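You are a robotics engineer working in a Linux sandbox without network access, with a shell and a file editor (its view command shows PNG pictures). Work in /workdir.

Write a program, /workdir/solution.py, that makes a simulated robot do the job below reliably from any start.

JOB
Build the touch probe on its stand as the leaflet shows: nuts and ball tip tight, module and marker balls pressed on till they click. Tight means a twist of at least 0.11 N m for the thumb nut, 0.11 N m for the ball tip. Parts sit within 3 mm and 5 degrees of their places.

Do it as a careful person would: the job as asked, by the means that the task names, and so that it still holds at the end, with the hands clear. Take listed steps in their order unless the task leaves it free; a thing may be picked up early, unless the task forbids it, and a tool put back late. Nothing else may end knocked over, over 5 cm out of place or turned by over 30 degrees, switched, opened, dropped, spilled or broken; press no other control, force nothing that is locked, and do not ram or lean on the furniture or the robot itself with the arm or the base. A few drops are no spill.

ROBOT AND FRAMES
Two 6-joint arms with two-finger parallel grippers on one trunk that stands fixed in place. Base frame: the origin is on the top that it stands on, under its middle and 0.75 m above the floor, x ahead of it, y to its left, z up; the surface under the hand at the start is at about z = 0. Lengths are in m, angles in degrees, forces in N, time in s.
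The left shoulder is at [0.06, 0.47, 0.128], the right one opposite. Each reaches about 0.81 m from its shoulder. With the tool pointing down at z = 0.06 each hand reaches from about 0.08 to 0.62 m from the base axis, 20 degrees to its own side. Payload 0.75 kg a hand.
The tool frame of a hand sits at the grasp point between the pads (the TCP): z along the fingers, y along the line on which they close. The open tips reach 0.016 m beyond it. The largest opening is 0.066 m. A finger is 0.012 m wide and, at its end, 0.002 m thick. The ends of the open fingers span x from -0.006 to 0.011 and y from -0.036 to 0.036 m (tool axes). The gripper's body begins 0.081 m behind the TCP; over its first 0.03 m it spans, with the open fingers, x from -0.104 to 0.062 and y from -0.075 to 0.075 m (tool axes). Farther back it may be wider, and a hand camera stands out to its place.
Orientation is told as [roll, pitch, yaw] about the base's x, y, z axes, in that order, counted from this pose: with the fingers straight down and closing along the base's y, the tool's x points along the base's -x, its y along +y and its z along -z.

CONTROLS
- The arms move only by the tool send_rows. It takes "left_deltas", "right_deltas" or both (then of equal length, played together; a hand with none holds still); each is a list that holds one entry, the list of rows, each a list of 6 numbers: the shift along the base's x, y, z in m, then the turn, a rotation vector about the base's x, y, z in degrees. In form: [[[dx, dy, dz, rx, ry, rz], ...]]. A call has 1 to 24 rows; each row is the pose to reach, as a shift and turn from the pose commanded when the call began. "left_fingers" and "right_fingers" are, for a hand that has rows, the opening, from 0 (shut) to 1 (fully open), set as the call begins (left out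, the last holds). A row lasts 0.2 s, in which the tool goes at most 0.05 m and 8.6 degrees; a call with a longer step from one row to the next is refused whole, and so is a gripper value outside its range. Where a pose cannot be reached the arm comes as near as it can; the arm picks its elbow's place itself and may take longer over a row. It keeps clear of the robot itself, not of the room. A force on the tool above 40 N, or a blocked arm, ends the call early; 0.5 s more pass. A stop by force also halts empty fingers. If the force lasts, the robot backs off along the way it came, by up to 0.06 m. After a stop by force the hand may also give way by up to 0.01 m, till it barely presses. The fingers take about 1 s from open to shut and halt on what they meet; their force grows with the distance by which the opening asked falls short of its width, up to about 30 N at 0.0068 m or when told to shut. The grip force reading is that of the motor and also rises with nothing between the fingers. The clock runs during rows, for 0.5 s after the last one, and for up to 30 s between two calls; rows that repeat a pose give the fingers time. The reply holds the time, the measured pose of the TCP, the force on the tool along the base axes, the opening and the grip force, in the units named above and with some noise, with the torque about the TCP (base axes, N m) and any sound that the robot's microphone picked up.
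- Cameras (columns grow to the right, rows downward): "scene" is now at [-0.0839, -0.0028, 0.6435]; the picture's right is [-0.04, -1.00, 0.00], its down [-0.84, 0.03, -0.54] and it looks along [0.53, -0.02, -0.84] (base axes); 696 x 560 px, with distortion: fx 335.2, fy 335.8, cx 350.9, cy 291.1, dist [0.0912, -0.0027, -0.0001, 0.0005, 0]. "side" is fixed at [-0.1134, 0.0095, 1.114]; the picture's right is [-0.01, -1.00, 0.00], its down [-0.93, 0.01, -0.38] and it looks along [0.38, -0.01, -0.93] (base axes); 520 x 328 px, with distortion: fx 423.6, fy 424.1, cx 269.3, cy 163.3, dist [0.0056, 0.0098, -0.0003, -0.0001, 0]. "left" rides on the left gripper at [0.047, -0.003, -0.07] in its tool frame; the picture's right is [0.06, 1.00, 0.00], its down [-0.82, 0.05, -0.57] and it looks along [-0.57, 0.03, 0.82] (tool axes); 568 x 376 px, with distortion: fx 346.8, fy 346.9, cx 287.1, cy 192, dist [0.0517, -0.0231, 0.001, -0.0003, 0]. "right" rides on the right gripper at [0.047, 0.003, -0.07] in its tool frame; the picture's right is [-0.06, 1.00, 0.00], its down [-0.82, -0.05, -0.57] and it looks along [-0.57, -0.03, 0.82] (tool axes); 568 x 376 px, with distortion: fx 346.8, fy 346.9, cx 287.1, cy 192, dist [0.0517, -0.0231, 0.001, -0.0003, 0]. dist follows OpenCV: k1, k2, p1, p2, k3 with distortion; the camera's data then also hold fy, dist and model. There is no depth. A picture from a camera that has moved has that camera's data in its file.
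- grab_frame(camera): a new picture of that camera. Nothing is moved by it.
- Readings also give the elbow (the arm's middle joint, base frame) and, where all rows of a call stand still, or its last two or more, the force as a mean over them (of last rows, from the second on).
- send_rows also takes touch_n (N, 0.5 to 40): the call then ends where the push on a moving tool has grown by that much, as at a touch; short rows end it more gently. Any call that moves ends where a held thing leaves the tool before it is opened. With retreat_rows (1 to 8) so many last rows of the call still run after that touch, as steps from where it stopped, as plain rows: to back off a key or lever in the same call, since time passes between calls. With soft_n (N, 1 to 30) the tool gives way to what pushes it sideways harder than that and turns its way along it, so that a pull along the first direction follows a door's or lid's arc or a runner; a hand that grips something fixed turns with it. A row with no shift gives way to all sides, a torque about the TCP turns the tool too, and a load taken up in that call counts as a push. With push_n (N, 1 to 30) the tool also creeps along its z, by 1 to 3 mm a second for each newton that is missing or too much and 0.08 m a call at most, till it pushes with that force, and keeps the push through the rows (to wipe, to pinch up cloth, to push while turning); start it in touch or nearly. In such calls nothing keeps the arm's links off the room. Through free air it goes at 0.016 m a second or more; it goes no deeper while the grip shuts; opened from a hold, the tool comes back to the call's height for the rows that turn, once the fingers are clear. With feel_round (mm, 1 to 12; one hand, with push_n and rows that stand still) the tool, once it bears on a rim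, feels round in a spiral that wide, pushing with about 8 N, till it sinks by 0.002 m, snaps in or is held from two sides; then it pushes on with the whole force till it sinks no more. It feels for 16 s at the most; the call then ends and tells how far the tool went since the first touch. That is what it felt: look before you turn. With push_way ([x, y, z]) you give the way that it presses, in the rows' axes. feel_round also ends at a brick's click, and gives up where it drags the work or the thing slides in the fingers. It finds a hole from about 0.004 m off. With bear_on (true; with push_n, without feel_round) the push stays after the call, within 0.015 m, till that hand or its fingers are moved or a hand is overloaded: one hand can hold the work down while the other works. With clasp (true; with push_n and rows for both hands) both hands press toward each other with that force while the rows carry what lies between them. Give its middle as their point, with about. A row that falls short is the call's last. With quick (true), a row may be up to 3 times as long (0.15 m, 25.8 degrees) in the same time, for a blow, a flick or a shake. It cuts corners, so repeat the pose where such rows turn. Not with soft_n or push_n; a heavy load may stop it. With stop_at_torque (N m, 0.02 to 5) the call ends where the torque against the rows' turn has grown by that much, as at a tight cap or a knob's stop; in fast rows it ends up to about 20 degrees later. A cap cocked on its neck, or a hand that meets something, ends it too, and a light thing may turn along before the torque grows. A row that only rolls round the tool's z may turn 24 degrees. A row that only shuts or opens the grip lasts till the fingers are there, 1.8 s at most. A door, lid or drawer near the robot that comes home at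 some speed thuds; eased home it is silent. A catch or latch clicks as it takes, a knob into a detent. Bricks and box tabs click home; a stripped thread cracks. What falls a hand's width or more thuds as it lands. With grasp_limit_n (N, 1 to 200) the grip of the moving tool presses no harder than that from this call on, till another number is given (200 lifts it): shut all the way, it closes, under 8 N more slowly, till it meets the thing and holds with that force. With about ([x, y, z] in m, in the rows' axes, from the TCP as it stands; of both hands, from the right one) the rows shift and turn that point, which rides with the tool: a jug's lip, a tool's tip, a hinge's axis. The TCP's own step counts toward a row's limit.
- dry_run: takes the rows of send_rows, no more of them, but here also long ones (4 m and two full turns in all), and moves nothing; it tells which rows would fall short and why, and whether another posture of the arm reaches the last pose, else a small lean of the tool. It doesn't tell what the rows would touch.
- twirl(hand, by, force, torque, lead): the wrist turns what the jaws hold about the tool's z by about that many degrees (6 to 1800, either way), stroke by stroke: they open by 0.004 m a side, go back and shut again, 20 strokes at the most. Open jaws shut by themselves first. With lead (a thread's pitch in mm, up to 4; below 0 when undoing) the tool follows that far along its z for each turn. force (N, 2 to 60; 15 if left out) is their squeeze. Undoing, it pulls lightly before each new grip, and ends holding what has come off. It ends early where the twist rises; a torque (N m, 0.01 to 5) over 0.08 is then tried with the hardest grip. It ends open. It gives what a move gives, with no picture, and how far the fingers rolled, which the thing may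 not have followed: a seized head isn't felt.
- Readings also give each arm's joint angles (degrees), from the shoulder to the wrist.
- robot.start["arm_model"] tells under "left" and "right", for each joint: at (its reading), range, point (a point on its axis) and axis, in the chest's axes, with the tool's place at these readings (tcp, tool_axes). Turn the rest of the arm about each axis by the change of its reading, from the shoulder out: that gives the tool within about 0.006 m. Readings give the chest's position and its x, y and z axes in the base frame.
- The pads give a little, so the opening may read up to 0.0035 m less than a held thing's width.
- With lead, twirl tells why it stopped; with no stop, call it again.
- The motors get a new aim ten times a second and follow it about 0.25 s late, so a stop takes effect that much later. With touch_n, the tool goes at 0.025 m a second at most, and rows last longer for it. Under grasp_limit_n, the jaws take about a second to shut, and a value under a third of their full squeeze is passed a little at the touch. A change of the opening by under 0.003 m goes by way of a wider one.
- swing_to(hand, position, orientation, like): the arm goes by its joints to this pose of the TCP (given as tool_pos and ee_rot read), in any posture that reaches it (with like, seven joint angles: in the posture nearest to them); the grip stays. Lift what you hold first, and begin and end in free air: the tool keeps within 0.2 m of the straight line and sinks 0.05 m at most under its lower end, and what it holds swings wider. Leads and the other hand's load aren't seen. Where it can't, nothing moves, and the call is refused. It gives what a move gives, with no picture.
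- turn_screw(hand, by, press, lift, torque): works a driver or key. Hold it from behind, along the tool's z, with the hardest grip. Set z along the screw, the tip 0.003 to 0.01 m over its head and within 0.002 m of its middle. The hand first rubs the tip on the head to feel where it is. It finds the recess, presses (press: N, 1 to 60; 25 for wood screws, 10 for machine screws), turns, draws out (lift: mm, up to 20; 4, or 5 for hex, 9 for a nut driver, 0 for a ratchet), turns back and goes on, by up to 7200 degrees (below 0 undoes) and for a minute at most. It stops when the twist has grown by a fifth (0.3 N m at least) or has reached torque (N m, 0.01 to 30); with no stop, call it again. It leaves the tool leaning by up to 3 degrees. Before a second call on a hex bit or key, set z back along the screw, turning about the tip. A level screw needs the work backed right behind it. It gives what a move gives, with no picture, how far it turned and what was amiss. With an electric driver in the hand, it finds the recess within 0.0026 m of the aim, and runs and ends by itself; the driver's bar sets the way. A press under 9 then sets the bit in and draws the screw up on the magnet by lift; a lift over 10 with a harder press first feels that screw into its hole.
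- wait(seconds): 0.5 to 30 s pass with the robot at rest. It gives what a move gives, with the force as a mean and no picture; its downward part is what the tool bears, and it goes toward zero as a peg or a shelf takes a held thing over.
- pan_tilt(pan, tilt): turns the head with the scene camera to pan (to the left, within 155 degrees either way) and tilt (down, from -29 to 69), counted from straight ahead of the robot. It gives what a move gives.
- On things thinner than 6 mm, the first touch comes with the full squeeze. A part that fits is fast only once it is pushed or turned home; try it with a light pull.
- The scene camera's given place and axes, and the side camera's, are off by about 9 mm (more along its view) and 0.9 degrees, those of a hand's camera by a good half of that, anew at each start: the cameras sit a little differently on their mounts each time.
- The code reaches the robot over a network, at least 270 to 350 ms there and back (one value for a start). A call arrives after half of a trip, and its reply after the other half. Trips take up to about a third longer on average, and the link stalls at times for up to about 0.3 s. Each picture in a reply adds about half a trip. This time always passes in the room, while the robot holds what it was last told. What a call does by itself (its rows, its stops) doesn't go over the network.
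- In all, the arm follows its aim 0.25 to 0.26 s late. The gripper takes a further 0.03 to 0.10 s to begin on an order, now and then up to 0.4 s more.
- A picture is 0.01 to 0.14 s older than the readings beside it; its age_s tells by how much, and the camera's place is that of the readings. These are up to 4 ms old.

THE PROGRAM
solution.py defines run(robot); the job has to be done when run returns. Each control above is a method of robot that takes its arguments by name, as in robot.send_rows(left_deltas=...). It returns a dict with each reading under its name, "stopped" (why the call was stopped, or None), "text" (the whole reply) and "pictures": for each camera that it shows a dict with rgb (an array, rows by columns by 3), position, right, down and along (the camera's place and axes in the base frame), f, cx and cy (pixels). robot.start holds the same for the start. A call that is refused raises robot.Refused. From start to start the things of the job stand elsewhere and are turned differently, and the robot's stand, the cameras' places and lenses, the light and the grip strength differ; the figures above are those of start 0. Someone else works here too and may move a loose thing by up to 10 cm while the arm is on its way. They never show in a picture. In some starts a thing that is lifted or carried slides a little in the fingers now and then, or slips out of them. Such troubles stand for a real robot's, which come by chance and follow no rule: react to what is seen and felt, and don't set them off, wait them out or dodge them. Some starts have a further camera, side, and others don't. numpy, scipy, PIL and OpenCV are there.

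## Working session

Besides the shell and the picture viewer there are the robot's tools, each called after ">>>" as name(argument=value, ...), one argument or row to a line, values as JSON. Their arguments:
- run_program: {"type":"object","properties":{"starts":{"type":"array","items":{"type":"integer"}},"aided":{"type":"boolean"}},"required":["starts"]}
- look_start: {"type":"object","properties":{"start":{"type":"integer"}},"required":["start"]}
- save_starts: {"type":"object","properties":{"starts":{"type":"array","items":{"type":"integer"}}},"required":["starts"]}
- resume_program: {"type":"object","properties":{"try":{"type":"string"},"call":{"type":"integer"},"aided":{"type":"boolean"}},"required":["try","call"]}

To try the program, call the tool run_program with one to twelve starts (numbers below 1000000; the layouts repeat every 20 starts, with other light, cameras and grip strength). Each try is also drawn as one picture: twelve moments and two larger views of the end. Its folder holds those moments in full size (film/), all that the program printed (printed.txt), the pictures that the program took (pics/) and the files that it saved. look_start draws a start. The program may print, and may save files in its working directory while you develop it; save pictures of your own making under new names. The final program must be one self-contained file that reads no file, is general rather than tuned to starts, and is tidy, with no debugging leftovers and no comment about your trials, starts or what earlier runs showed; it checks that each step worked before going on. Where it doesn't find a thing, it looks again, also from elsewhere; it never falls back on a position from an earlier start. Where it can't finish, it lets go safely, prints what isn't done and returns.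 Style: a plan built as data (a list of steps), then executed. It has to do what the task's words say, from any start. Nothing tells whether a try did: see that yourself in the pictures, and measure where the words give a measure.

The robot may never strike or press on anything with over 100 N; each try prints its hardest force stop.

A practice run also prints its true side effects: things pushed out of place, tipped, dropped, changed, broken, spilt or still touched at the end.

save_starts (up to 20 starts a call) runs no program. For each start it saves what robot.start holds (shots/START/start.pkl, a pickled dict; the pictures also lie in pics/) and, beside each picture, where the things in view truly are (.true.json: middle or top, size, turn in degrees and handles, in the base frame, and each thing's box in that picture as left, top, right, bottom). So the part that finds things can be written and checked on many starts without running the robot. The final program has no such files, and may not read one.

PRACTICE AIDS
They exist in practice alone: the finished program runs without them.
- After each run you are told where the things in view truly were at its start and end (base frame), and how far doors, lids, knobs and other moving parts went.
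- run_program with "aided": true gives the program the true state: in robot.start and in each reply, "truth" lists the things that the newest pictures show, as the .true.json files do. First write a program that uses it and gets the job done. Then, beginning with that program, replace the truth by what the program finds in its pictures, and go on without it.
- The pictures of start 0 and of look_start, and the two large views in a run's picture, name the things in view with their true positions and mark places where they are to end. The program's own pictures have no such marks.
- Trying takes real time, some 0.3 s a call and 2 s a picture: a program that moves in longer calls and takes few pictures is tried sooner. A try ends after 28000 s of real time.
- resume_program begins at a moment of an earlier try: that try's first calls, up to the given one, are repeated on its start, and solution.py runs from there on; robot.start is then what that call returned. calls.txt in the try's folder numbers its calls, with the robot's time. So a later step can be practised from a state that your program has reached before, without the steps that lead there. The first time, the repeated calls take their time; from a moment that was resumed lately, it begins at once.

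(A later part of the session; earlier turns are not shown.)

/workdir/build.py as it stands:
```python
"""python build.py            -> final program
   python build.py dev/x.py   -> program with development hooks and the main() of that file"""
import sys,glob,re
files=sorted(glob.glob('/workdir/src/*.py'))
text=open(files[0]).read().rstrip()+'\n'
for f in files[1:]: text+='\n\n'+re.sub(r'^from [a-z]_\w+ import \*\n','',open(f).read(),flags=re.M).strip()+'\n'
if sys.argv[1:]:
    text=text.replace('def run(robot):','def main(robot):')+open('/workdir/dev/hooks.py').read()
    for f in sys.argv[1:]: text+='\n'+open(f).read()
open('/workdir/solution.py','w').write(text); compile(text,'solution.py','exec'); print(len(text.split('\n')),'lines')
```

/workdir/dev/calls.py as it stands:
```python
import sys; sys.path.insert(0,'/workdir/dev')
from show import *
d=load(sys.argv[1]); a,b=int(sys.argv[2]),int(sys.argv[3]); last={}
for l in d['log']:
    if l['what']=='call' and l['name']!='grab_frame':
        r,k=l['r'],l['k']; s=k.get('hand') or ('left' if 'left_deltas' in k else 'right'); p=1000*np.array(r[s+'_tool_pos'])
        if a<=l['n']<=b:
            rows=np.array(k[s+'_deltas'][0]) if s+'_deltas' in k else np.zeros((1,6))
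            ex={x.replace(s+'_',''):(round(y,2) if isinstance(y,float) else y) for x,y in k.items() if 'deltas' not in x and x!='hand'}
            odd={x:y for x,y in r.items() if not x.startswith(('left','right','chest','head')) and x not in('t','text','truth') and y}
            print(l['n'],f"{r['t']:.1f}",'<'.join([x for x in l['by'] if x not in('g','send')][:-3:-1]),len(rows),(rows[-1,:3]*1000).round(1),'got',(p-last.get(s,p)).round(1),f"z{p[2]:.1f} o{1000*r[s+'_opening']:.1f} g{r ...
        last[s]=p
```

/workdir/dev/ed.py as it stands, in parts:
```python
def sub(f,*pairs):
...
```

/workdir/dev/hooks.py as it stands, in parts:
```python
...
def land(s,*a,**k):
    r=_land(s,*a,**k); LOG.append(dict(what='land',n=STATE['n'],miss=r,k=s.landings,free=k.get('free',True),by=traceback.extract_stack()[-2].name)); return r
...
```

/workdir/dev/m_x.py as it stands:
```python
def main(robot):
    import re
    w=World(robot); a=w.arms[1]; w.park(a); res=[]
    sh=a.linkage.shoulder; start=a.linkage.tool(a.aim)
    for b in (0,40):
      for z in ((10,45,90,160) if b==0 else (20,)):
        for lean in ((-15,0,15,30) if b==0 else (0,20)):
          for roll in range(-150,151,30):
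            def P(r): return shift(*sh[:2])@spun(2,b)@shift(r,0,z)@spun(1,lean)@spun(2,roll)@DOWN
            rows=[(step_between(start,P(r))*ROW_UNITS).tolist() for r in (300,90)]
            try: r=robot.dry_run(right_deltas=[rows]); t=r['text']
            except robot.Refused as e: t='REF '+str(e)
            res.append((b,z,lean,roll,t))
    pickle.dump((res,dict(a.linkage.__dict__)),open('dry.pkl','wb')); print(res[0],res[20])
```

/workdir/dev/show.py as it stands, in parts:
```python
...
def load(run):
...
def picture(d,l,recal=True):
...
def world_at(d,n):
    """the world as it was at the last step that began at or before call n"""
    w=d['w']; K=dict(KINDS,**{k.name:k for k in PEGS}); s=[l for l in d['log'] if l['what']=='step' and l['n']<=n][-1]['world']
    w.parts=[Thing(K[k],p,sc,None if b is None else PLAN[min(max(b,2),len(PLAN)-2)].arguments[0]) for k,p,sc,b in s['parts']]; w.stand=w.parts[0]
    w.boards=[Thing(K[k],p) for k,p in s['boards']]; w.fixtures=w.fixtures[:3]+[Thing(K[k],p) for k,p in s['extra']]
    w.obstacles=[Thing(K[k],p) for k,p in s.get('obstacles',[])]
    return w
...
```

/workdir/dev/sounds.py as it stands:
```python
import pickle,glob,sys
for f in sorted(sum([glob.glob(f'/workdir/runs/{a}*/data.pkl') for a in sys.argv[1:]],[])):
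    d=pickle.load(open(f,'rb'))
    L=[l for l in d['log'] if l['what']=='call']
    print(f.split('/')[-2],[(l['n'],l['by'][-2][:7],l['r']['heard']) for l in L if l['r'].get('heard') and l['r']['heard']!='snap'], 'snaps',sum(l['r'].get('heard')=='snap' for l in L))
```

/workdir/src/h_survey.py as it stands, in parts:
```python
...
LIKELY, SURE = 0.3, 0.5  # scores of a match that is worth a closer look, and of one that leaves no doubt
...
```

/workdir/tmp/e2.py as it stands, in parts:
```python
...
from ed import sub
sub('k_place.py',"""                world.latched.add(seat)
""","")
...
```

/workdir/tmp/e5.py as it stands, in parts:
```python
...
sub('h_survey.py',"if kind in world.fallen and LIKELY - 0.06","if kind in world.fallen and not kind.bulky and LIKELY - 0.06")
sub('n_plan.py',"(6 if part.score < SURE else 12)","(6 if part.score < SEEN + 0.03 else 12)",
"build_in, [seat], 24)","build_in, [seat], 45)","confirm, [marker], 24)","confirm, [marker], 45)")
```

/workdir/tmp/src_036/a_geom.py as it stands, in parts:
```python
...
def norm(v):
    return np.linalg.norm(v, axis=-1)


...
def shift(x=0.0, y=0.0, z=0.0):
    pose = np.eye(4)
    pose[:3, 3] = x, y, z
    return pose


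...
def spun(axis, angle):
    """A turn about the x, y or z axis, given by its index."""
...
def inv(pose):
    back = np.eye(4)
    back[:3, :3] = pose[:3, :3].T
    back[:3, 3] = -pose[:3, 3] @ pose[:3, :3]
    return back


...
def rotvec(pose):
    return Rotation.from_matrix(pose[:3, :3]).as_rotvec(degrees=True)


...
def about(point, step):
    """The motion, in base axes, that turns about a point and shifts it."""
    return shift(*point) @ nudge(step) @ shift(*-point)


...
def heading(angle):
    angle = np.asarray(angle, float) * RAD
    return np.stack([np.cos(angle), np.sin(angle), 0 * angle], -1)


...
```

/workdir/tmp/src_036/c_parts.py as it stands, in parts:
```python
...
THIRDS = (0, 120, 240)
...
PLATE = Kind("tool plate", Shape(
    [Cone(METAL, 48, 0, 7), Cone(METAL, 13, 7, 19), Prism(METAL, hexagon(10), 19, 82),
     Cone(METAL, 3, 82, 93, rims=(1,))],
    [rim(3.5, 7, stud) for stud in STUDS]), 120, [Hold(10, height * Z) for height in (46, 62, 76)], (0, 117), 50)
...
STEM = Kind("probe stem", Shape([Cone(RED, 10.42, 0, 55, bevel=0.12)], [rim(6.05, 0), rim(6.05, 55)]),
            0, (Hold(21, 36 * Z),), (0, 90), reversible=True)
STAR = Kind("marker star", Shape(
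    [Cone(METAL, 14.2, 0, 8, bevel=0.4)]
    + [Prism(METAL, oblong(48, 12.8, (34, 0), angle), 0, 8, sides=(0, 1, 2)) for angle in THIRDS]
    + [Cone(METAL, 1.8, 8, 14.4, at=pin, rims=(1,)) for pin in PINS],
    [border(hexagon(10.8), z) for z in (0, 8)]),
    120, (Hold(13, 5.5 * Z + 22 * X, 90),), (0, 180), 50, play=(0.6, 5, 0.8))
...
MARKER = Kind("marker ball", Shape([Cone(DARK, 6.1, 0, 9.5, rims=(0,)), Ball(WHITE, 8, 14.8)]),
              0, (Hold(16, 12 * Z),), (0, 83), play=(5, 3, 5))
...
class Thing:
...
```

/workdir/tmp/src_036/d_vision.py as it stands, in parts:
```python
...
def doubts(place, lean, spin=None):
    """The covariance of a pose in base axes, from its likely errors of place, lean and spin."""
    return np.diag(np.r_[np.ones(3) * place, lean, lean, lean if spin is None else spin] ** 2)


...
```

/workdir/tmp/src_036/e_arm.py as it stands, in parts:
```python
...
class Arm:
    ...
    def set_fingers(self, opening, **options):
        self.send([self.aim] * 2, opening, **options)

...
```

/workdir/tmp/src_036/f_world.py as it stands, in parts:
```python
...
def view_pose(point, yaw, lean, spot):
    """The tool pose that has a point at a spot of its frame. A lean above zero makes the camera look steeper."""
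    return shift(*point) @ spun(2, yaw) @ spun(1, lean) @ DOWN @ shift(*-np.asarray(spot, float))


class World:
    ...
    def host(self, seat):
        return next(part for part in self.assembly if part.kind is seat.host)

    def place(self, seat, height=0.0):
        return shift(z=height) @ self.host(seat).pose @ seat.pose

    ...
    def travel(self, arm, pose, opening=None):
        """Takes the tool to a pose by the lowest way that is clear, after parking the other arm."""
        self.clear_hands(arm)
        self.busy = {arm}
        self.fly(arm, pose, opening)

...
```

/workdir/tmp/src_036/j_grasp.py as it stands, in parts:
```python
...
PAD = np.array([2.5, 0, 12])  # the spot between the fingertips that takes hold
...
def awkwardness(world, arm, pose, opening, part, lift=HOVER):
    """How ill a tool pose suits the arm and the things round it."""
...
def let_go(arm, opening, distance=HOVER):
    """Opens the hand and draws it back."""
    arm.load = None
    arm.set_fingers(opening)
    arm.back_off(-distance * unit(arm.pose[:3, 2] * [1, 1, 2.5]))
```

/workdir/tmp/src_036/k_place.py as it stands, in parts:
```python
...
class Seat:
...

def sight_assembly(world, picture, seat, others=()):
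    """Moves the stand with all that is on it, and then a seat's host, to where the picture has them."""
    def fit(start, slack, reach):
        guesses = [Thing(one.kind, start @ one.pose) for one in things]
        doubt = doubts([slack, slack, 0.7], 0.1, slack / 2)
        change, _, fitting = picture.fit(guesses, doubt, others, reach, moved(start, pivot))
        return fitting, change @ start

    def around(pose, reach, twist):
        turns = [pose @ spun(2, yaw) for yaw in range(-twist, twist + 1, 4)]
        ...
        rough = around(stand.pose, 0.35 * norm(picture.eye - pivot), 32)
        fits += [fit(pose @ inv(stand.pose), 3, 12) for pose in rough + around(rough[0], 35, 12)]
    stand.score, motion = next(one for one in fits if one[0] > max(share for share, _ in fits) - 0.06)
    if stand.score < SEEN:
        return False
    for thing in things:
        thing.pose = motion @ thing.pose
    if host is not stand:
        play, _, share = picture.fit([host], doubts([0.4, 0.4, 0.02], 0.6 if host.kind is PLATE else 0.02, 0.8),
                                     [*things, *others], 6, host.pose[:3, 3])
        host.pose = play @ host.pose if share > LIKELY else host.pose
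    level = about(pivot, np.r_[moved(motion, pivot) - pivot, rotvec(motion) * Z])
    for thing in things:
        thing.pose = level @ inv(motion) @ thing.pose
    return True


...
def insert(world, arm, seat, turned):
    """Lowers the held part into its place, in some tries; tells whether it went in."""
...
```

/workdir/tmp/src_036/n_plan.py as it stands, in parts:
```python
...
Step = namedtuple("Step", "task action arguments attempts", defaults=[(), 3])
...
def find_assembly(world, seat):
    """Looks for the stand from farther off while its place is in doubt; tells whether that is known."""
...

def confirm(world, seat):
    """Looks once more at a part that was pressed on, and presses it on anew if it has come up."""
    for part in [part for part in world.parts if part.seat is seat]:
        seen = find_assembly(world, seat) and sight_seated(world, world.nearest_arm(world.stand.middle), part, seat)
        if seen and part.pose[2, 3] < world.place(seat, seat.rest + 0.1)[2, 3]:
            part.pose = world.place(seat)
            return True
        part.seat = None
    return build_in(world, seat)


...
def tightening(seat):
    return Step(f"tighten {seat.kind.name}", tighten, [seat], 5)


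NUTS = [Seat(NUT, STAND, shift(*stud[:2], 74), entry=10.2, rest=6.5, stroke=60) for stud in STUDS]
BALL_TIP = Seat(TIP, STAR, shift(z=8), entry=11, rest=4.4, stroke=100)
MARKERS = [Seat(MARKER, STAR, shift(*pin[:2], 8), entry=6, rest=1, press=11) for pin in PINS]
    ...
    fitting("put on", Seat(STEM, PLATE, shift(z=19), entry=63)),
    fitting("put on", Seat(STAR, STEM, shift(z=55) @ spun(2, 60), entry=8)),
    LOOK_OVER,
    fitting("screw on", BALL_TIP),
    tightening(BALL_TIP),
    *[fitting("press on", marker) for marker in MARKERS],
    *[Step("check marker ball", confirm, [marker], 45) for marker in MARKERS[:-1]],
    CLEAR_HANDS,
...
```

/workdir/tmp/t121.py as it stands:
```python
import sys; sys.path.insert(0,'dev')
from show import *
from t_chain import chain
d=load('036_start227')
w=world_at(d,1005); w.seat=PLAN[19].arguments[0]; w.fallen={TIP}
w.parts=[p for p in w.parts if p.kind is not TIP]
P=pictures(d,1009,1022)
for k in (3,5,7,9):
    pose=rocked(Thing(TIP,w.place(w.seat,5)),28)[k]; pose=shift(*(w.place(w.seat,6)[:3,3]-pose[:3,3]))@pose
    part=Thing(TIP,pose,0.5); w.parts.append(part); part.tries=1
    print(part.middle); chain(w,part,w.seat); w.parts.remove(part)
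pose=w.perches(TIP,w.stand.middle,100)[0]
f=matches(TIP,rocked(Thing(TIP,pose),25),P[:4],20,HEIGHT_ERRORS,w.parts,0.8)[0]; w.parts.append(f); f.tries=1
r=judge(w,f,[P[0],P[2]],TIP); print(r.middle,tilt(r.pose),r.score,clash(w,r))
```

```bash
cd /workdir && python - <<'EOF'
import sys; sys.path.insert(0,'dev')
from ed import sub
sub('k_place.py',
'''def sight_assembly(world, picture, seat, others=()):
''',
'''def sight_host(world, picture, host, others):
    """Moves a part that is built in, within the play that it has there, to where the picture has it."""
    def fit(twist):
        guess = Thing(host.kind, host.pose @ spun(2, twist))
        motion, _, fitting = picture.fit([guess], doubt, others, 6, host.pose[:3, 3])
        return fitting - 0.05 * bool(twist), motion @ guess.pose

    others = [other for other in world.assembly + list(others) if other is not host]
    doubt = doubts([0.4, 0.4, 0.02], 0.6 if host.kind is PLATE else 0.02, 0.8)
    share, pose = max(map(fit, range(-9, 10, 3) if host.kind is STAR else [0]), key=lambda found: found[0])
    if share > LIKELY:
        host.pose = pose
        for part in world.assembly:
            if part.kind is MARKER:
                part.pose = world.place(part.seat)


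def sight_assembly(world, picture, seat, others=()):
''',
('''        play, _, share = picture.fit([host]''','''    level = about('''),
'''        sight_host(world, picture, host, others)
''')
sub('n_plan.py',
'''def confirm(world, seat):
''',
'''def square(world, seat):
    """Checks that the star hasn't been nudged round on the post, and else shuts the fingers on one of its arms."""
    def pose(angle, side):
        return world.place(seat) @ view_pose(29 * heading(angle) + 5.5 * Z, angle + side, 0, PAD)

    if not find_assembly(world, BALL_TIP):
        return False
    if norm(rotvec(inv(world.place(seat)) @ world.host(BALL_TIP).pose)) < 3.5:
        return True
    opening = STAR.holds[0].width + 16
    arm, *stance = min(itertools.product(world.arms, THIRDS, (0, 180)),
                       key=lambda way: awkwardness(world, way[0], pose(*way[1:]), opening, world.host(BALL_TIP)))
    world.travel(arm, shift(z=55) @ pose(*stance), opening)
    for height in (40, 20, 0):
        arm.land(shift(z=height) @ pose(*stance))
    arm.set_fingers(0)
    let_go(arm, opening)
    return False


def confirm(world, seat):
''',
'''BALL_TIP = Seat(''','''MARKER_STAR = Seat(STAR, STEM, shift(z=55) @ spun(2, 60), entry=8)
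BALL_TIP = Seat(''',
'''    fitting("put on", Seat(STAR, STEM, shift(z=55) @ spun(2, 60), entry=8)),
''','''    fitting("put on", MARKER_STAR),
''',
'''    *[Step("check marker ball"''','''    Step("set the marker star square", square, [MARKER_STAR], 5),
    *[Step("check marker ball"''')
EOF
python dev/check.py
cat > tmp/t122.py <<'EOF'
import sys; sys.path.insert(0,'dev')
from show import *
for run,n0,a,b in (('036_start228',1235,1235,1330),('036_start228',1424,1424,1450),('036_start221',None,0,0),('036_start230',None,0,0)):
    d=load(run)
    if n0 is None:
        n0=[l['n'] for l in d['log'] if l['what']=='step' and l['i']==23][0]; a,b=n0,9999
    w=world_at(d,n0); seat=MARKERS[2]
    for l in d['looks']:
        if a<l['n']<=b and any(x['what']=='note' and x['n']==l['n'] and x['text'].startswith('sight_assembly') for x in d['log']):
            p=picture(d,l); t=time.time(); r=sight_assembly(w,p,seat)
            print(run,l['n'],r,round(w.stand.score,2),rotvec(inv(w.place(MARKER_STAR))@w.host(seat).pose),f'{time.time()-t:.1f}s')
    def pose(angle, side):
        return w.place(MARKER_STAR) @ view_pose(29 * heading(angle) + 5.5 * Z, angle + side, 0, PAD)
    print([(a.side[0],t,s,round(float(awkwardness(w,a,pose(t,s),29,w.host(BALL_TIP))),1),round(float(awkwardness(w,a,pose(t,s),13,w.host(BALL_TIP))),1)) for a in w.arms for t in THIRDS for s in (0,180)])
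EOF
python tmp/t122.py; sed -i 's/; chain(w,part,w.seat);/; print(chain(w,part,w.seat));/' tmp/t121.py; python tmp/t121.py; cat dev/resume.py; sed -n 60,140p dev/hooks.py; cat dev/m_none.py
```

```text
undefined set()
036_start228 1237 True 0.58 [ 0.01 -0.    7.33] 1.2s
036_start228 1252 True 0.54 [ 0.01 -0.    7.32] 2.8s
036_start228 1259 True 0.55 [ 0.01 -0.    7.3 ] 2.9s
036_start228 1269 True 0.68 [ 0.01 -0.    7.36] 1.2s
036_start228 1272 True 0.64 [ 0.01 -0.    7.33] 1.1s
036_start228 1296 True 0.59 [0.01 0.   7.29] 1.0s
036_start228 1310 True 0.69 [0.01 0.   7.31] 1.2s
036_start228 1313 True 0.59 [0.01 0.   7.39] 1.0s
036_start228 1325 True 0.68 [0.01 0.   7.25] 1.1s
[('l', 0, 0, 2.3, 2.3), ('l', 0, 180, 2.2, 2.2), ('l', 120, 0, 2.3, 2.3), ('l', 120, 180, 2.1, 2.2), ('l', 240, 0, 10.0, 10.0), ('l', 240, 180, inf, inf), ('r', 0, 0, inf, inf), ('r', 0, 180, inf, inf), ('r', 120, 0, inf, inf), ('r', 120, 180, inf, inf), ('r', 240, 0, inf, inf), ('r', 240, 180, inf, inf)]
036_start228 1440 True 0.59 [ 0.01 -0.    6.82] 1.1s
036_start228 1448 True 0.69 [ 0.01 -0.    7.07] 1.0s
[('l', 0, 0, 2.4, 2.5), ('l', 0, 180, 2.3, 2.5), ('l', 120, 0, 2.4, 2.5), ('l', 120, 180, 2.2, 2.4), ('l', 240, 0, 8.9, 9.1), ('l', 240, 180, inf, inf), ('r', 0, 0, inf, inf), ('r', 0, 180, inf, inf), ('r', 120, 0, inf, inf), ('r', 120, 180, inf, inf), ('r', 240, 0, inf, inf), ('r', 240, 180, inf, inf)]
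036_start221 1379 True 0.83 [-0.    0.01 -0.38] 1.4s
036_start221 1391 True 0.86 [-0.    0.   -0.47] 1.4s
036_start221 1405 True 0.73 [-0.    0.   -0.54] 1.2s
036_start221 1415 True 0.79 [ 0.    0.01 -0.49] 1.2s
036_start221 1417 True 0.77 [ 0.    0.01 -0.43] 1.1s
036_start221 1419 True 0.83 [ 0.    0.01 -0.44] 1.3s
[('l', 0, 0, inf, inf), ('l', 0, 180, inf, inf), ('l', 120, 0, inf, inf), ('l', 120, 180, inf, inf), ('l', 240, 0, inf, inf), ('l', 240, 180, inf, inf), ('r', 0, 0, 3.8, 4.2), ('r', 0, 180, inf, inf), ('r', 120, 0, 2.4, 2.8), ('r', 120, 180, 2.2, 2.7), ('r', 240, 0, 2.3, 2.4), ('r', 240, 180, 2.2, 2.4)]
036_start230 1372 True 0.79 [ 0.    0.   -0.24] 1.3s
036_start230 1390 True 0.8 [ 0.    0.   -0.34] 1.3s
036_start230 1407 True 0.64 [ 0.    0.   -0.41] 1.1s
036_start230 1416 True 0.75 [ 0.    0.   -0.48] 1.2s
036_start230 1418 True 0.74 [ 0.    0.   -0.42] 1.1s
036_start230 1420 True 0.75 [ 0.    0.   -0.29] 1.3s
[('l', 0, 0, inf, inf), ('l', 0, 180, inf, inf), ('l', 120, 0, inf, inf), ('l', 120, 180, inf, inf), ('l', 240, 0, inf, inf), ('l', 240, 180, inf, inf), ('r', 0, 0, 7.9, 8.3), ('r', 0, 180, inf, inf), ('r', 120, 0, 2.5, 2.9), ('r', 120, 180, 2.3, 2.8), ('r', 240, 0, 2.3, 2.5), ('r', 240, 180, 2.2, 2.4)]
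[333.03 -63.5  165.64]
['direct 5']
[344.11 -52.42 165.64]
['direct 6']
[333.03 -41.34 165.6 ]
['direct 7']
[321.95 -52.42 165.6 ]
['direct 5']
[331.33 -62.66 166.04] 27.911679666632384 0.5584048628807068 0
"""python dev/resume.py RUN N|end [dev/m_x.py] : builds a solution that goes on from that step's snapshot"""
import sys,pickle,base64,zlib,subprocess,numpy as np
d=pickle.load(open(f'/workdir/runs/{sys.argv[1]}/data.pkl','rb'))
steps=[l for l in d['log'] if l['what']=='step']
if sys.argv[2]=='end': s=dict(world=d['world'],i=steps[-1]['i'],n=max(l['n'] or 0 for l in d['log']))
else: s=[l for l in steps if l['n']<=int(sys.argv[2])][-1]
start=dict(d['start0'] if 'start0' in d else d['start'])
start['pictures']={k:dict(v,rgb=np.zeros((4,4,3),np.uint8)) for k,v in pickle.load(open('/workdir/shots/0/start.pkl','rb'))['pictures'].items()}
blob=base64.b64encode(zlib.compress(pickle.dumps((s,start)))).decode()
open('/workdir/tmp/m_resume.py','w').write(f'''
import base64,zlib
def go_on(w,i): print('left',[s.task for s in itertools.dropwhile(lambda s:execute(w,s),PLAN[i:])][:1])
def main(robot):
    s,start=pickle.loads(zlib.decompress(base64.b64decode("{blob}")))
    STATE['n']=STATE['n0']=s['n']; STATE['start']=start
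    go_on(restore(robot,s['world'],start),s['i'])
''')
subprocess.run(['python','/workdir/build.py','/workdir/tmp/m_resume.py',*sys.argv[3:]]); print('resume at call',s['n'],'step',s['i'])
    LOG.append(dict(what='load',n=p.n,kind=a.load.kind.name,before=g,after=a.grip.copy())); return r
_sa=sight_assembly
def sight_assembly(w,p,*x):
    g=w.stand.pose; h=inv(g)@w.host(x[0]).pose; r=_sa(w,p,*x); h2=inv(w.stand.pose)@w.host(x[0]).pose; note('sight_assembly',round(w.stand.score,2),step_between(g,w.stand.pose)[[0,1,2,5]],'stand',brief(w.stand.pose),'host',step_between(h,h2),'now',np.r_[h2[:2,3],rotvec(h2)])
    LOG.append(dict(what='assembly',n=p.n,motion=np.eye(4),things=[(t.kind.name,t.pose.copy()) for t in w.assembly])); return r
spy_on('sink',lambda r,a,g,h,**k:f"to {h:.1f} at {r:.1f} miss {(g[:3,3]-a.load.pose[:3,3])[:2]} askew {rotvec(g@inv(a.load.pose)).round(1)} F {force(a)}")
spy_on('insert',lambda r,*a:r)
spy_on('click_home',lambda r,*a:r)
spy_on('set_down',lambda r,w,a,g:brief(g))
spy_on('look_around',lambda r,w,p:(p,len(w.parts)))
spy_on('find_obstacles',lambda r,w,P:[(short(t.kind),round(float(t.score),2),brief(inv(shift(*w.stand.pose[:3,3]))@t.pose)[[0,1,4]]) for t in w.obstacles])
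spy_on('arrivals',lambda r,w,s:r.tolist())
spy_on('find_tumbled',lambda r,w,k,p:(w.lacking(k),brief(w.parts[-1].pose),w.parts[-1].score))
spy_on('survey',lambda r,w:len(w.parts))
_land=Arm.land
def land(s,*a,**k):
    r=_land(s,*a,**k); LOG.append(dict(what='land',n=STATE['n'],miss=r,k=s.landings,free=k.get('free',True),by=traceback.extract_stack()[-2].name)); return r
Arm.land=land
FULL=PLAN; PLAN=[s for s in FULL if s is not LOOK_OVER]; ORDER=[None if s is LOOK_OVER else [t is s for t in PLAN].index(True) for s in FULL]
SEATS=[(list(s.arguments)+[None])[0] for s in PLAN]
BUDGET=dict(total=1700,step=330)
def stepper(i,f):
    def g(w,*seat):
        if STATE.get('step')!=i: STATE['step'],STATE['since']=i,STATE['n']
        if STATE['n']-STATE.get('n0',0)>BUDGET['total'] or STATE['n']-STATE['since']>BUDGET['step']: print('BUDGET at',PLAN[i].task if len(PLAN)>i else i); raise SystemError
        if seat: LOG.append(dict(what='step',n=STATE['n'],i=i,world=snap(w))); note('==== step',i,f.__name__,seat[0].kind.name)
        return guarded(f,w,*seat)
    return g
def guarded(f,w,*a):
    try: return f(w,*a)
    except (Mishap,w.robot.Refused) as e:
        note('!','!'+type(e).__name__,str(e)[:150],[str(a.reply['stopped'] or ('short' if a.astray else 'lost')).split('): ')[-1][:30] for a in w.busy]); raise
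    except SystemError: raise
    except Exception as e:
        STATE['crashes']=STATE.get('crashes',0)+1; note('!','!CRASH',repr(e)[:100],traceback.extract_tb(e.__traceback__)[-1].name); print('CRASH',repr(e)[:60])
        if STATE['crashes']>2: raise
        note('tb',traceback.format_exc(limit=-3))
PLAN=[s._replace(action=stepper(i,s.action)) for i,s in enumerate(PLAN[:-1])]+PLAN[-1:]
_fh=free_hands
def free_hands(w): guarded(_fh,w)
_ss=sight_seated
def sight_seated(w,a,part,seat):
    r=_ss(w,a,part,seat); s=step_between(w.place(seat),part.pose).round(1); note('seated',f"{s[2]}{'' if r else '!NO'}",round(part.score,2),s,'true',true_of(part))
    LOG.append(dict(what='thing',n=STATE['n'],kind=part.kind.name,pose=part.pose.copy())); return r
spy_on('screw',lambda r,*a:r)
def restore(robot,s,start):
    r=type('R',(),{})(); r.start=start; w=World(r); w.robot=robot
    kinds={k.name:k for k in list(globals().values())+list(PEGS) if isinstance(k,Kind)}
    for a,x in zip(w.arms,s['arms']):
        a.robot=robot
        for k in ('offsets','mount','given_mount','footing','aim','sag','q','opening','casts'): setattr(a,k,x.get(k,a.sag))
    w.parts=[Thing(kinds[n],p,sc,None if b is None else SEATS[b]) for n,p,sc,b in s['parts']]; w.stand=w.parts[0]
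    w.boards=[Thing(kinds[n],p) for n,p in s['boards']]; w.fixtures+=[Thing(kinds[n],p) for n,p in s['extra']]
    w.obstacles=[Thing(kinds[n],p) for n,p in s.get('obstacles',[])]
    w.busy={a for a in w.arms if a.side in s['busy']}
    for a,x in zip(w.arms,s['loads']):
        if x: a.load,a.grip=w.parts[x[0]],x[1]
    return w
def main(robot):
    w=World(robot); left=list(itertools.dropwhile(lambda s:execute(w,s),[LOOK_OVER if i is None else PLAN[i] for i in ORDER]))
    if left: print('not done',left[0].task)
```

```bash
cd /workdir && cp -r src tmp/src_037 && python dev/resume.py 036_start228 1424
```

```text
2364 lines
resume at call 1421 step 21
```

>>> resume_program(
  try="036_start228",
  call=1424,
  aided=true,
)

```text
start 228: the program ran to its end; ended at 3994 s after 215 calls; force stops 0; side effects: none; picture: runs/037_start228/film.png
truly, at the start (base frame, m): sensor ring middle [0.228, 0.467, 0.012], turned 18.0 degrees; load cell middle [0.527, 0.12, 0.007], turned -35.0 degrees; load cell middle [0.493, -0.105, 0.007], turned 139.0 degrees; load cell middle [0.244, -0.181, 0.015], turned -116.0 degrees; tool plate middle [0.417, 0.495, 0.054], turned 162.0 degrees; spring bush middle [0.309, 0.16, 0.005], turned -163.0 degrees; spring bush middle [0.487, 0.066, 0.005], turned -170.0 degrees; spring bush middle [0.547, -0.46, 0.005], turned 12.0 degrees; probe stem middle [0.208, -0.126, 0.028], turned 66.0 degrees; marker star middle [0.465, 0.235, 0.014], turned -82.0 degrees; amplifier module middle [0.323, 0.31, 0.021], turned -37.0 degrees; thumb nut middle [0.475, 0.013, 0.008], turned -44.0 degrees; thumb nut middle [0.357, -0.193, 0.016], turned 138.0 degrees; thumb nut middle [0.44, -0.385, 0.016], turned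 -167.0 degrees; ball tip middle [0.508, -0.346, 0.032], turned 167.0 degrees; marker ball middle [0.465, -0.328, 0.02], turned 119.0 degrees
truly, at the end (base frame, m): sensor ring middle [0.33, 0.05, 0.042], turned 29.0 degrees; load cell middle [0.296, 0.051, 0.05], turned -122.0 degrees; load cell middle [0.347, 0.079, 0.05], turned -117.0 degrees; load cell middle [0.346, 0.021, 0.05], turned 25.0 degrees; tool plate middle [0.33, 0.049, 0.103], turned 149.0 degrees; spring bush middle [0.366, 0.049, 0.069], turned 79.0 degrees; spring bush middle [0.313, 0.082, 0.069], turned -159.0 degrees; spring bush middle [0.312, 0.019, 0.069], turned 97.0 degrees; probe stem middle [0.33, 0.049, 0.103], turned 82.0 degrees; marker star middle [0.337, 0.04, 0.138], turned 34.0 degrees; amplifier module middle [0.33, 0.05, 0.042], turned -91.0 degrees; thumb nut middle [0.313, 0.081, 0.081], turned 105.0 degrees; thumb nut middle [0.366, 0.049, 0.081], turned -22.0 degrees; thumb nut middle [0.312, 0.019, 0.081], turned -55.0 degrees; ball tip middle [0.33, 0.049, 0.162], turned -50.0 degrees; marker ball middle [0.281, 0.045, 0.15], turned -176.0 degrees
left ['set the marker star square']
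real 361 calls 314
```

```bash
cd /workdir; python build.py; cut -c1-200 runs/037_start228/notes.txt | tail -60; python dev/sounds.py 037; python dev/calls.py 037_start228 1590 1640 | cut -c1-200
```

```text
2236 lines
1494 plan_grasp ball cost 4.2 left open 30 lean 0
1498 judge ball [180.17  64.34  10.98] tilt 0 score 0.59 views 2 true (array([169.,  65.,  12.]), 0, 150.0)
1498 plan_grasp ball cost 4.2 left open 30 lean 0
1505 pick_up True opening 13.9 grip-plan [-0.24  0.   -0.1   0.05 -0.08  0.18]
1508 sight_load 0.79 [ 0.67  0.12 -0.14 -0.38  0.21 -0.03]
1508 sight_assembly 0.7 [-0.09  0.74  0.32  0.04] stand [342.   50.   -0.    0.   -0.8] host [ 0.27  0.07 -0.    0.    0.   -0.18] now [ 0.33 -0.74  0.04 -0.25 66.77]
1511 sink to 2.5 at 1.3 miss [ 0.85 -0.48] askew [ 0.3  0.2 -0.2] F [ 1.7 -1.8  1.8]
1512 sink to -2.0 at 0.3 miss [ 0.65 -0.39] askew [ 0.3  0.2 -0.2] F [ 0.8 -1.3  3.3]
1512 click_home True
1512 insert True
1516 sight_assembly 0.71 [ 0.14 -0.14 -0.05 -0.14] stand [342.1  49.8  -0.1   0.   -0.9] host [ 0.18  0.03 -0.    0.    0.   -0.09] now [ 0.51 -0.71  0.04 -0.25 66.68]
1516 seated 0.1 0.65 [-0.  -0.2  0.1  0.1  0.   0. ] true (array([281.,  43., 150.]), 0, -174.0)
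1516 ==== step 23 build_in marker ball
1516 plan_grasp ball cost inf
1521 judge ball [ 237.09 -396.76    4.94] tilt 81 score 0.57 views 2 true (array([281.,  43., 150.]), 0, -174.0)
1521 plan_grasp ball cost inf
1521 plan_grasp ball cost inf
1521 plan_grasp ball cost inf
1521 plan_grasp ball cost inf
1521 plan_grasp ball cost 18.0 right open 30 lean 110
1528 pick_up True opening 14.4 grip-plan [-0.59  0.    0.16  0.21  0.11  0.09]
1531 sight_load 0.8 [ 0.15  0.04 -2.37  0.18  2.43  0.04]
1535 sink to -4.0 at 0.2 miss [-0.82 -0.74] askew [-0.3 -0.1  0.2] F [-0.9 -5.6  6.4]
1537 set_down [160.   14.3   6.1  83.   90. ]
1537 ==== step 23 build_in marker ball
1540 sight_assembly 0.73 [-0.55 -0.52 -0.02  0.29] stand [341.6  49.3  -0.1   0.   -0.6] host [-0.12 -0.03 -0.    0.    0.    0.06] now [ 0.39 -0.74  0.04 -0.25 66.74]
1540 plan_grasp ball cost inf
1545 judge ball [161.46   5.32   5.51] tilt 82 score 0.56 views 2 true (array([281.,  43., 150.]), 0, -174.0)
1545 plan_grasp ball cost inf
1545 plan_grasp ball cost 11.5 left open 30 lean 60
1545 plan_grasp ball cost 10.9 left open 36.8 lean 90
1545 plan_grasp ball cost 13.6 right open 30 lean 50
1545 plan_grasp ball cost 15.6 right open 36.8 lean 90
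1554 pick_up True opening 14.5 grip-plan [ 0.38  0.    0.57 -0.02 -0.23  0.01]
1557 sight_load 0.66 [ 1.04  0.34  1.05 -0.18 -2.56  0.94]
1561 sink to -4.0 at -1.5 miss [-0.64 -0.14] askew [-0.1 -0.2 -0.3] F [-2.   6.2  9.6]
1563 set_down [181.2  98.3   1.3  12.   60. ]
1563 ==== step 23 build_in marker ball
1565 sight_assembly 0.76 [ 0.11 -0.1  -0.13 -0.  ] stand [341.7  49.2  -0.2   0.   -0.6] host [-0.1  -0.02 -0.    0.    0.    0.14] now [ 0.29 -0.76  0.04 -0.25 66.87]
1565 plan_grasp ball cost 5.4 left open 30 lean 20
1569 judge ball [183.76  98.72  10.97] tilt 0 score 0.59 views 2 true (array([281.,  43., 150.]), 0, -174.0)
1569 plan_grasp ball cost 5.6 left open 30 lean 20
1578 pick_up True opening 14.2 grip-plan [ 0.36  0.   -1.08 -0.22  0.1   0.29]
1581 sight_load 0.77 [ 0.75  0.41 -0.5  -0.85 -0.34  0.74]
1581 sight_assembly 0.75 [ 0.34  1.47  0.05 -0.11] stand [342.   50.7  -0.2   0.   -0.7] host [-0.01  0.01  0.   -0.    0.    0.02] now [ 0.28 -0.75  0.04 -0.25 66.89]
1583 sink to 2.5 at 4.7 miss [0.03 1.33] askew [0.2 0.2 0.1] F [-0.5  1.8  6.8]
1583 sink to -2.0 at 4.7 miss [0.03 1.33] askew [0.2 0.2 0.1] F [-0.5  1.8  6.8]
1585 click_home True
1585 insert True
1589 sight_assembly 0.7 [ 0.25 -0.65 -0.2   0.03] stand [342.2  50.   -0.4   0.   -0.7] host [-0.05  0.05  0.    0.   -0.   -0.03] now [ 0.23 -0.7   0.04 -0.25 66.86]
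1589 seated 0.5 0.79 [ 0.  -0.1  0.5 -0.  -0.2 -0. ] true (array([281.,  43., 150.]), 0, -174.0)
1589 ==== step 24 square marker star
1596 ==== step 24 square marker star
1598 sight_assembly 0.74 [-0.18 -0.11  0.07 -0.07] stand [342.1  49.9  -0.3   0.   -0.7] host [ 0.11  0.15 -0.    0.    0.   -0.21] now [ 0.34 -0.56  0.04 -0.25 66.65]
1605 ==== step 24 square marker star
1608 sight_assembly 0.82 [-1.09  0.02  0.34 -0.41] stand [341.   50.    0.1   0.   -1.2] host [-0.12  0.14 -0.   -0.   -0.   -0.56] now [ 0.22 -0.42  0.04 -0.25 66.1 ]
1616 ==== step 24 square marker star
1619 sight_assembly 0.83 [ 0.22 -0.23  0.17  0.04] stand [341.2  49.7   0.2   0.   -1.1] host [-0.13  0.02 -0.   -0.   -0.   -0.23] now [ 0.09 -0.39  0.04 -0.25 65.87]
1627 ==== step 24 square marker star
1629 sight_assembly 0.76 [-0.15 -0.12  0.07  0.03] stand [341.   49.6   0.3   0.   -1.1] host [-0.14 -0.01 -0.   -0.    0.   -0.12] now [-0.05 -0.4   0.04 -0.25 65.75]
037_start228 [] snaps 3
1590 3874.3 move<fly 10 [-27.1  -0.5 -22.7] got [-31.4   2.1 -12.3] z201.8 o28.6 g0 F [-2.4, 3.8, -1.1] {'fingers': 0.44} 
1591 3877.2 land<land 10 [ -0.9  -0.3 -17. ] got [  0.4  -1.6 -14.5] z187.3 o28.6 g0 F [-1.0, 1.9, -1.0]  
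1592 3880.1 land<land 10 [ -0.1   1.2 -17.4] got [ -0.5   1.5 -15.5] z171.8 o28.6 g0 F [-0.5, 1.5, 0.2]  
1593 3883.1 land<land 10 [  0.3  -0.3 -21.1] got [ -0.1  -0.5 -21. ] z150.8 o28.6 g0 F [0.7, 0.4, 0.7]  
1594 3884.8 set_fingers<square 2 [0. 0. 0.] got [-0.6 -3.2 -0.2] z150.6 o12.9 g33 F [0.4, -3.3, 3.7] {'fingers': 0.0} 
1595 3886.2 set_fingers<let_go 2 [0. 0. 0.] got [-0.8  2.3 -2.4] z148.2 o28.7 g0 F [0.9, -2.4, 1.7] {'fingers': 0.44} 
1596 3888.3 move<back_off 6 [-0.4 -0.5 39.9] got [-1.   1.7 33.5] z181.7 o28.7 g0 F [-2.6, 3.7, -2.3]  
1597 3890.2 move<fly 5 [-51.9   7.1  70.8] got [-46.9   3.2  64. ] z245.7 o65.5 g0 F [0.0, -0.4, -2.3] {'fingers': 1.0} 
1599 3894.2 move<fly 4 [ 54.2  -4.7 -56.1] got [ 51.8  -3.8 -40.6] z205.1 o28.6 g0 F [0.7, -2.2, 1.8] {'fingers': 0.44} 
1600 3897.1 land<land 10 [ -2.   -1.4 -15. ] got [ -1.1   0.9 -16.8] z188.3 o28.6 g0 F [1.8, -1.4, 1.3]  
1601 3899.9 land<land 10 [ -1.   -1.  -18.3] got [ -2.6  -1.7 -17.2] z171.1 o28.6 g0 F [-1.4, 2.0, 0.5]  
1602 3902.8 land<land 10 [  1.    0.3 -20.7] got [  1.4   2.1 -21.1] z150.0 o28.6 g0 F [-1.1, 2.5, 0.2]  
1603 3904.3 set_fingers<square 2 [0. 0. 0.] got [-0.7 -4.1 -0.7] z149.3 o12.6 g34 F [0.2, -2.6, 0.7] {'fingers': 0.0} 
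1604 3906.0 set_fingers<let_go 2 [0. 0. 0.] got [ 0.   1.8 -0.8] z148.5 o28.3 g0 F [0.6, -1.6, 0.8] {'fingers': 0.44} 
1605 3908.2 move<back_off 6 [ 0.3 -0.9 40.6] got [-0.1  0.5 38.1] z186.6 o28.3 g0 F [-2.6, 6.0, -2.7]  
1606 3911.9 move<fly 14 [-69.6 410.4  71.5] got [-67.9 408.9  78.8] z265.4 o28.3 g0 F [2.2, -0.9, 2.3]  
1607 3915.6 move<fly 13 [ 74.6 402.4 -29.4] got [ 71.4 400.5 -36.3] z229.6 o65.8 g0 F [-3.2, -5.6, -3.3] {'fingers': 1.0} 
1609 3921.2 move<fly 13 [ -73.9 -402.4   29.4] got [ -72.7 -401.2   35.3] z264.9 o65.8 g0 F [2.7, -0.2, 2.5]  
1610 3925.1 move<fly 14 [  67.8 -406.5  -44.2] got [  66.4 -408.8  -54.2] z211.2 o28.3 g0 F [2.6, -5.7, 1.5] {'fingers': 0.44} 
1611 3928.0 land<land 10 [  0.3  -2.8 -27.5] got [  2.8   0.6 -21.1] z190.1 o28.3 g0 F [-0.8, 1.8, 0.6]  
1612 3930.9 land<land 10 [ -1.4  -0.  -19.8] got [ -2.6   0.8 -18. ] z172.1 o28.3 g0 F [0.1, -0.3, 2.9]  
1613 3933.8 land<land 10 [  0.8  -0.7 -21.1] got [  0.4  -1.5 -21.1] z151.0 o28.3 g0 F [1.4, -1.3, 1.4]  
1614 3935.4 set_fingers<square 2 [0. 0. 0.] got [-0.3 -2.4 -0.3] z150.7 o12.7 g33 F [-1.6, -0.7, 0.9] {'fingers': 0.0} 
1615 3936.9 set_fingers<let_go 2 [0. 0. 0.] got [-0.6  1.8 -1.1] z149.6 o28.6 g0 F [0.7, -1.2, 1.4] {'fingers': 0.44} 
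1616 3939.0 move<back_off 6 [-0.1 -0.5 41. ] got [-0.6  1.2 36.2] z185.8 o28.6 g0 F [-3.0, 5.3, -1.6]  
1617 3942.8 move<fly 14 [-67.5 410.5  70.9] got [-65.8 409.8  79.7] z265.5 o28.6 g0 F [2.3, 0.1, 3.0]  
1618 3946.5 move<fly 14 [ 91.  400.7 -29. ] got [ 89.7 399.2 -33.8] z231.1 o65.8 g0 F [-4.0, -5.6, -3.0] {'fingers': 1.0} 
1620 3952.5 move<fly 14 [ -91.  -400.7   29. ] got [ -89.5 -399.5   35.2] z266.3 o65.8 g0 F [2.3, -1.2, 2.2]  
1621 3956.2 move<fly 14 [  67.7 -406.7  -44.5] got [  68.3 -409.6  -50.1] z215.4 o28.6 g0 F [1.3, -3.9, 3.4] {'fingers': 0.44} 
1622 3959.2 land<land 10 [  0.2  -2.7 -27.5] got [  0.4  -1.  -24. ] z191.4 o28.6 g0 F [0.6, -1.1, 2.0]  
1623 3962.1 land<land 10 [ -0.5   0.8 -20.9] got [ -2.5   2.  -21.4] z170.0 o28.6 g0 F [1.2, -0.5, 2.6]  
1624 3965.0 land<land 10 [  1.3  -0.9 -19.7] got [  1.6  -1.2 -20.6] z149.4 o28.6 g0 F [1.2, -1.4, 1.5]  
1625 3966.7 set_fingers<square 2 [0. 0. 0.] got [-0.4 -2.7 -0.9] z148.5 o12.6 g32 F [0.1, -2.2, 2.0] {'fingers': 0.0} 
1626 3968.2 set_fingers<let_go 2 [0. 0. 0.] got [-0.7  1.6  0.1] z148.6 o28.4 g0 F [-0.5, 2.1, 0.4] {'fingers': 0.44} 
1627 3970.3 move<back_off 6 [-0.2 -0.4 40.7] got [-0.5  0.9 36.7] z185.3 o28.4 g0 F [-3.3, 5.7, -2.1]  
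1628 3974.1 move<fly 14 [29.7 82.1 68.7] got [30.9 78.1 62.9] z248.2 o65.9 g0 F [4.7, -4.7, 1.1] {'fingers': 1.0} 
1630 3979.6 move<fly 14 [-29.7 -81.2 -53.8] got [-29.6 -77.9 -43.3] z204.9 o28.5 g0 F [-0.2, 0.4, 1.4] {'fingers': 0.44} 
1631 3982.5 land<land 10 [  0.   -0.2 -15. ] got [  1.   -0.1 -15.1] z189.8 o28.5 g0 F [0.5, 0.0, 1.9]  
1632 3985.4 land<land 10 [ -0.4  -0.2 -19.2] got [ -0.5   0.3 -18.2] z171.6 o28.5 g0 F [0.9, -0.7, 2.0]  
1633 3988.3 land<land 10 [  0.1  -0.5 -20.6] got [  0.5  -0.2 -20.2] z151.4 o28.5 g0 F [-1.8, 2.2, 0.2]  
1634 3990.0 set_fingers<square 2 [0. 0. 0.] got [-0.5 -2.5 -0.4] z151.0 o12.2 g33 F [0.0, -2.1, 1.1] {'fingers': 0.0} 
1635 3991.5 set_fingers<let_go 2 [0. 0. 0.] got [-0.6  1.2 -0.3] z150.7 o29.6 g0 F [-0.8, 0.8, 1.2] {'fingers': 0.44} 
1636 3993.6 move<back_off 6 [ 0.3 -0.6 41.8] got [ 0.4 -0.1 37.3] z188.0 o29.6 g0 F [-3.8, 6.1, -2.8]  
```

```bash
cd /workdir && python - <<'EOF'
import sys; sys.path.insert(0,'dev')
from ed import sub
sub('n_plan.py',
'''    Step("set the marker star square", square, [MARKER_STAR], 5),
''','',
'''    tightening(BALL_TIP),
''','''    Step("set marker star square", square, [MARKER_STAR], 6),
    tightening(BALL_TIP),
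''','< 3.5:','< 4:')
EOF
python dev/check.py; python build.py; rm -rf tmp/src_037; cp -r src tmp/src_038; awk 'length>120' solution.py | wc -l; python -c "import solution; print([s.task for s in solution.PLAN])"; head -30 solution.py
```

```text
undefined set()
2236 lines
0
['find the stand', 'calibrate the arms', 'look over the table', 'press in amplifier module', 'put on sensor ring', 'put in load cell', 'put in load cell', 'put in load cell', 'put on tool plate', 'put on spring bush', 'put on spring bush', 'put on spring bush', 'screw on thumb nut', 'screw on thumb nut', 'screw on thumb nut', 'tighten thumb nut', 'tighten thumb nut', 'tighten thumb nut', 'put on probe stem', 'put on marker star', 'look over the table', 'screw on ball tip', 'set marker star square', 'tighten ball tip', 'press on marker ball', 'press on marker ball', 'press on marker ball', 'check marker ball', 'check marker ball', 'take the hands clear']
"""Builds the touch probe on its stand, as the leaflet shows.

Lengths are in millimetres and angles in degrees; poses are 4 x 4 matrices.
"""
import itertools
from collections import namedtuple
from contextlib import suppress
from copy import copy
from dataclasses import dataclass
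from functools import cached_property, lru_cache
from operator import attrgetter

import cv2
import numpy as np
from scipy.optimize import least_squares
from scipy.spatial.transform import Rotation

# ---------------------------------------------------------------- poses

X, Y, Z = np.eye(3)
RAD = np.pi / 180


def unit(v):
    return v / np.maximum(np.linalg.norm(v, axis=-1, keepdims=True), 1e-12)


def norm(v):
    return np.linalg.norm(v, axis=-1)
```

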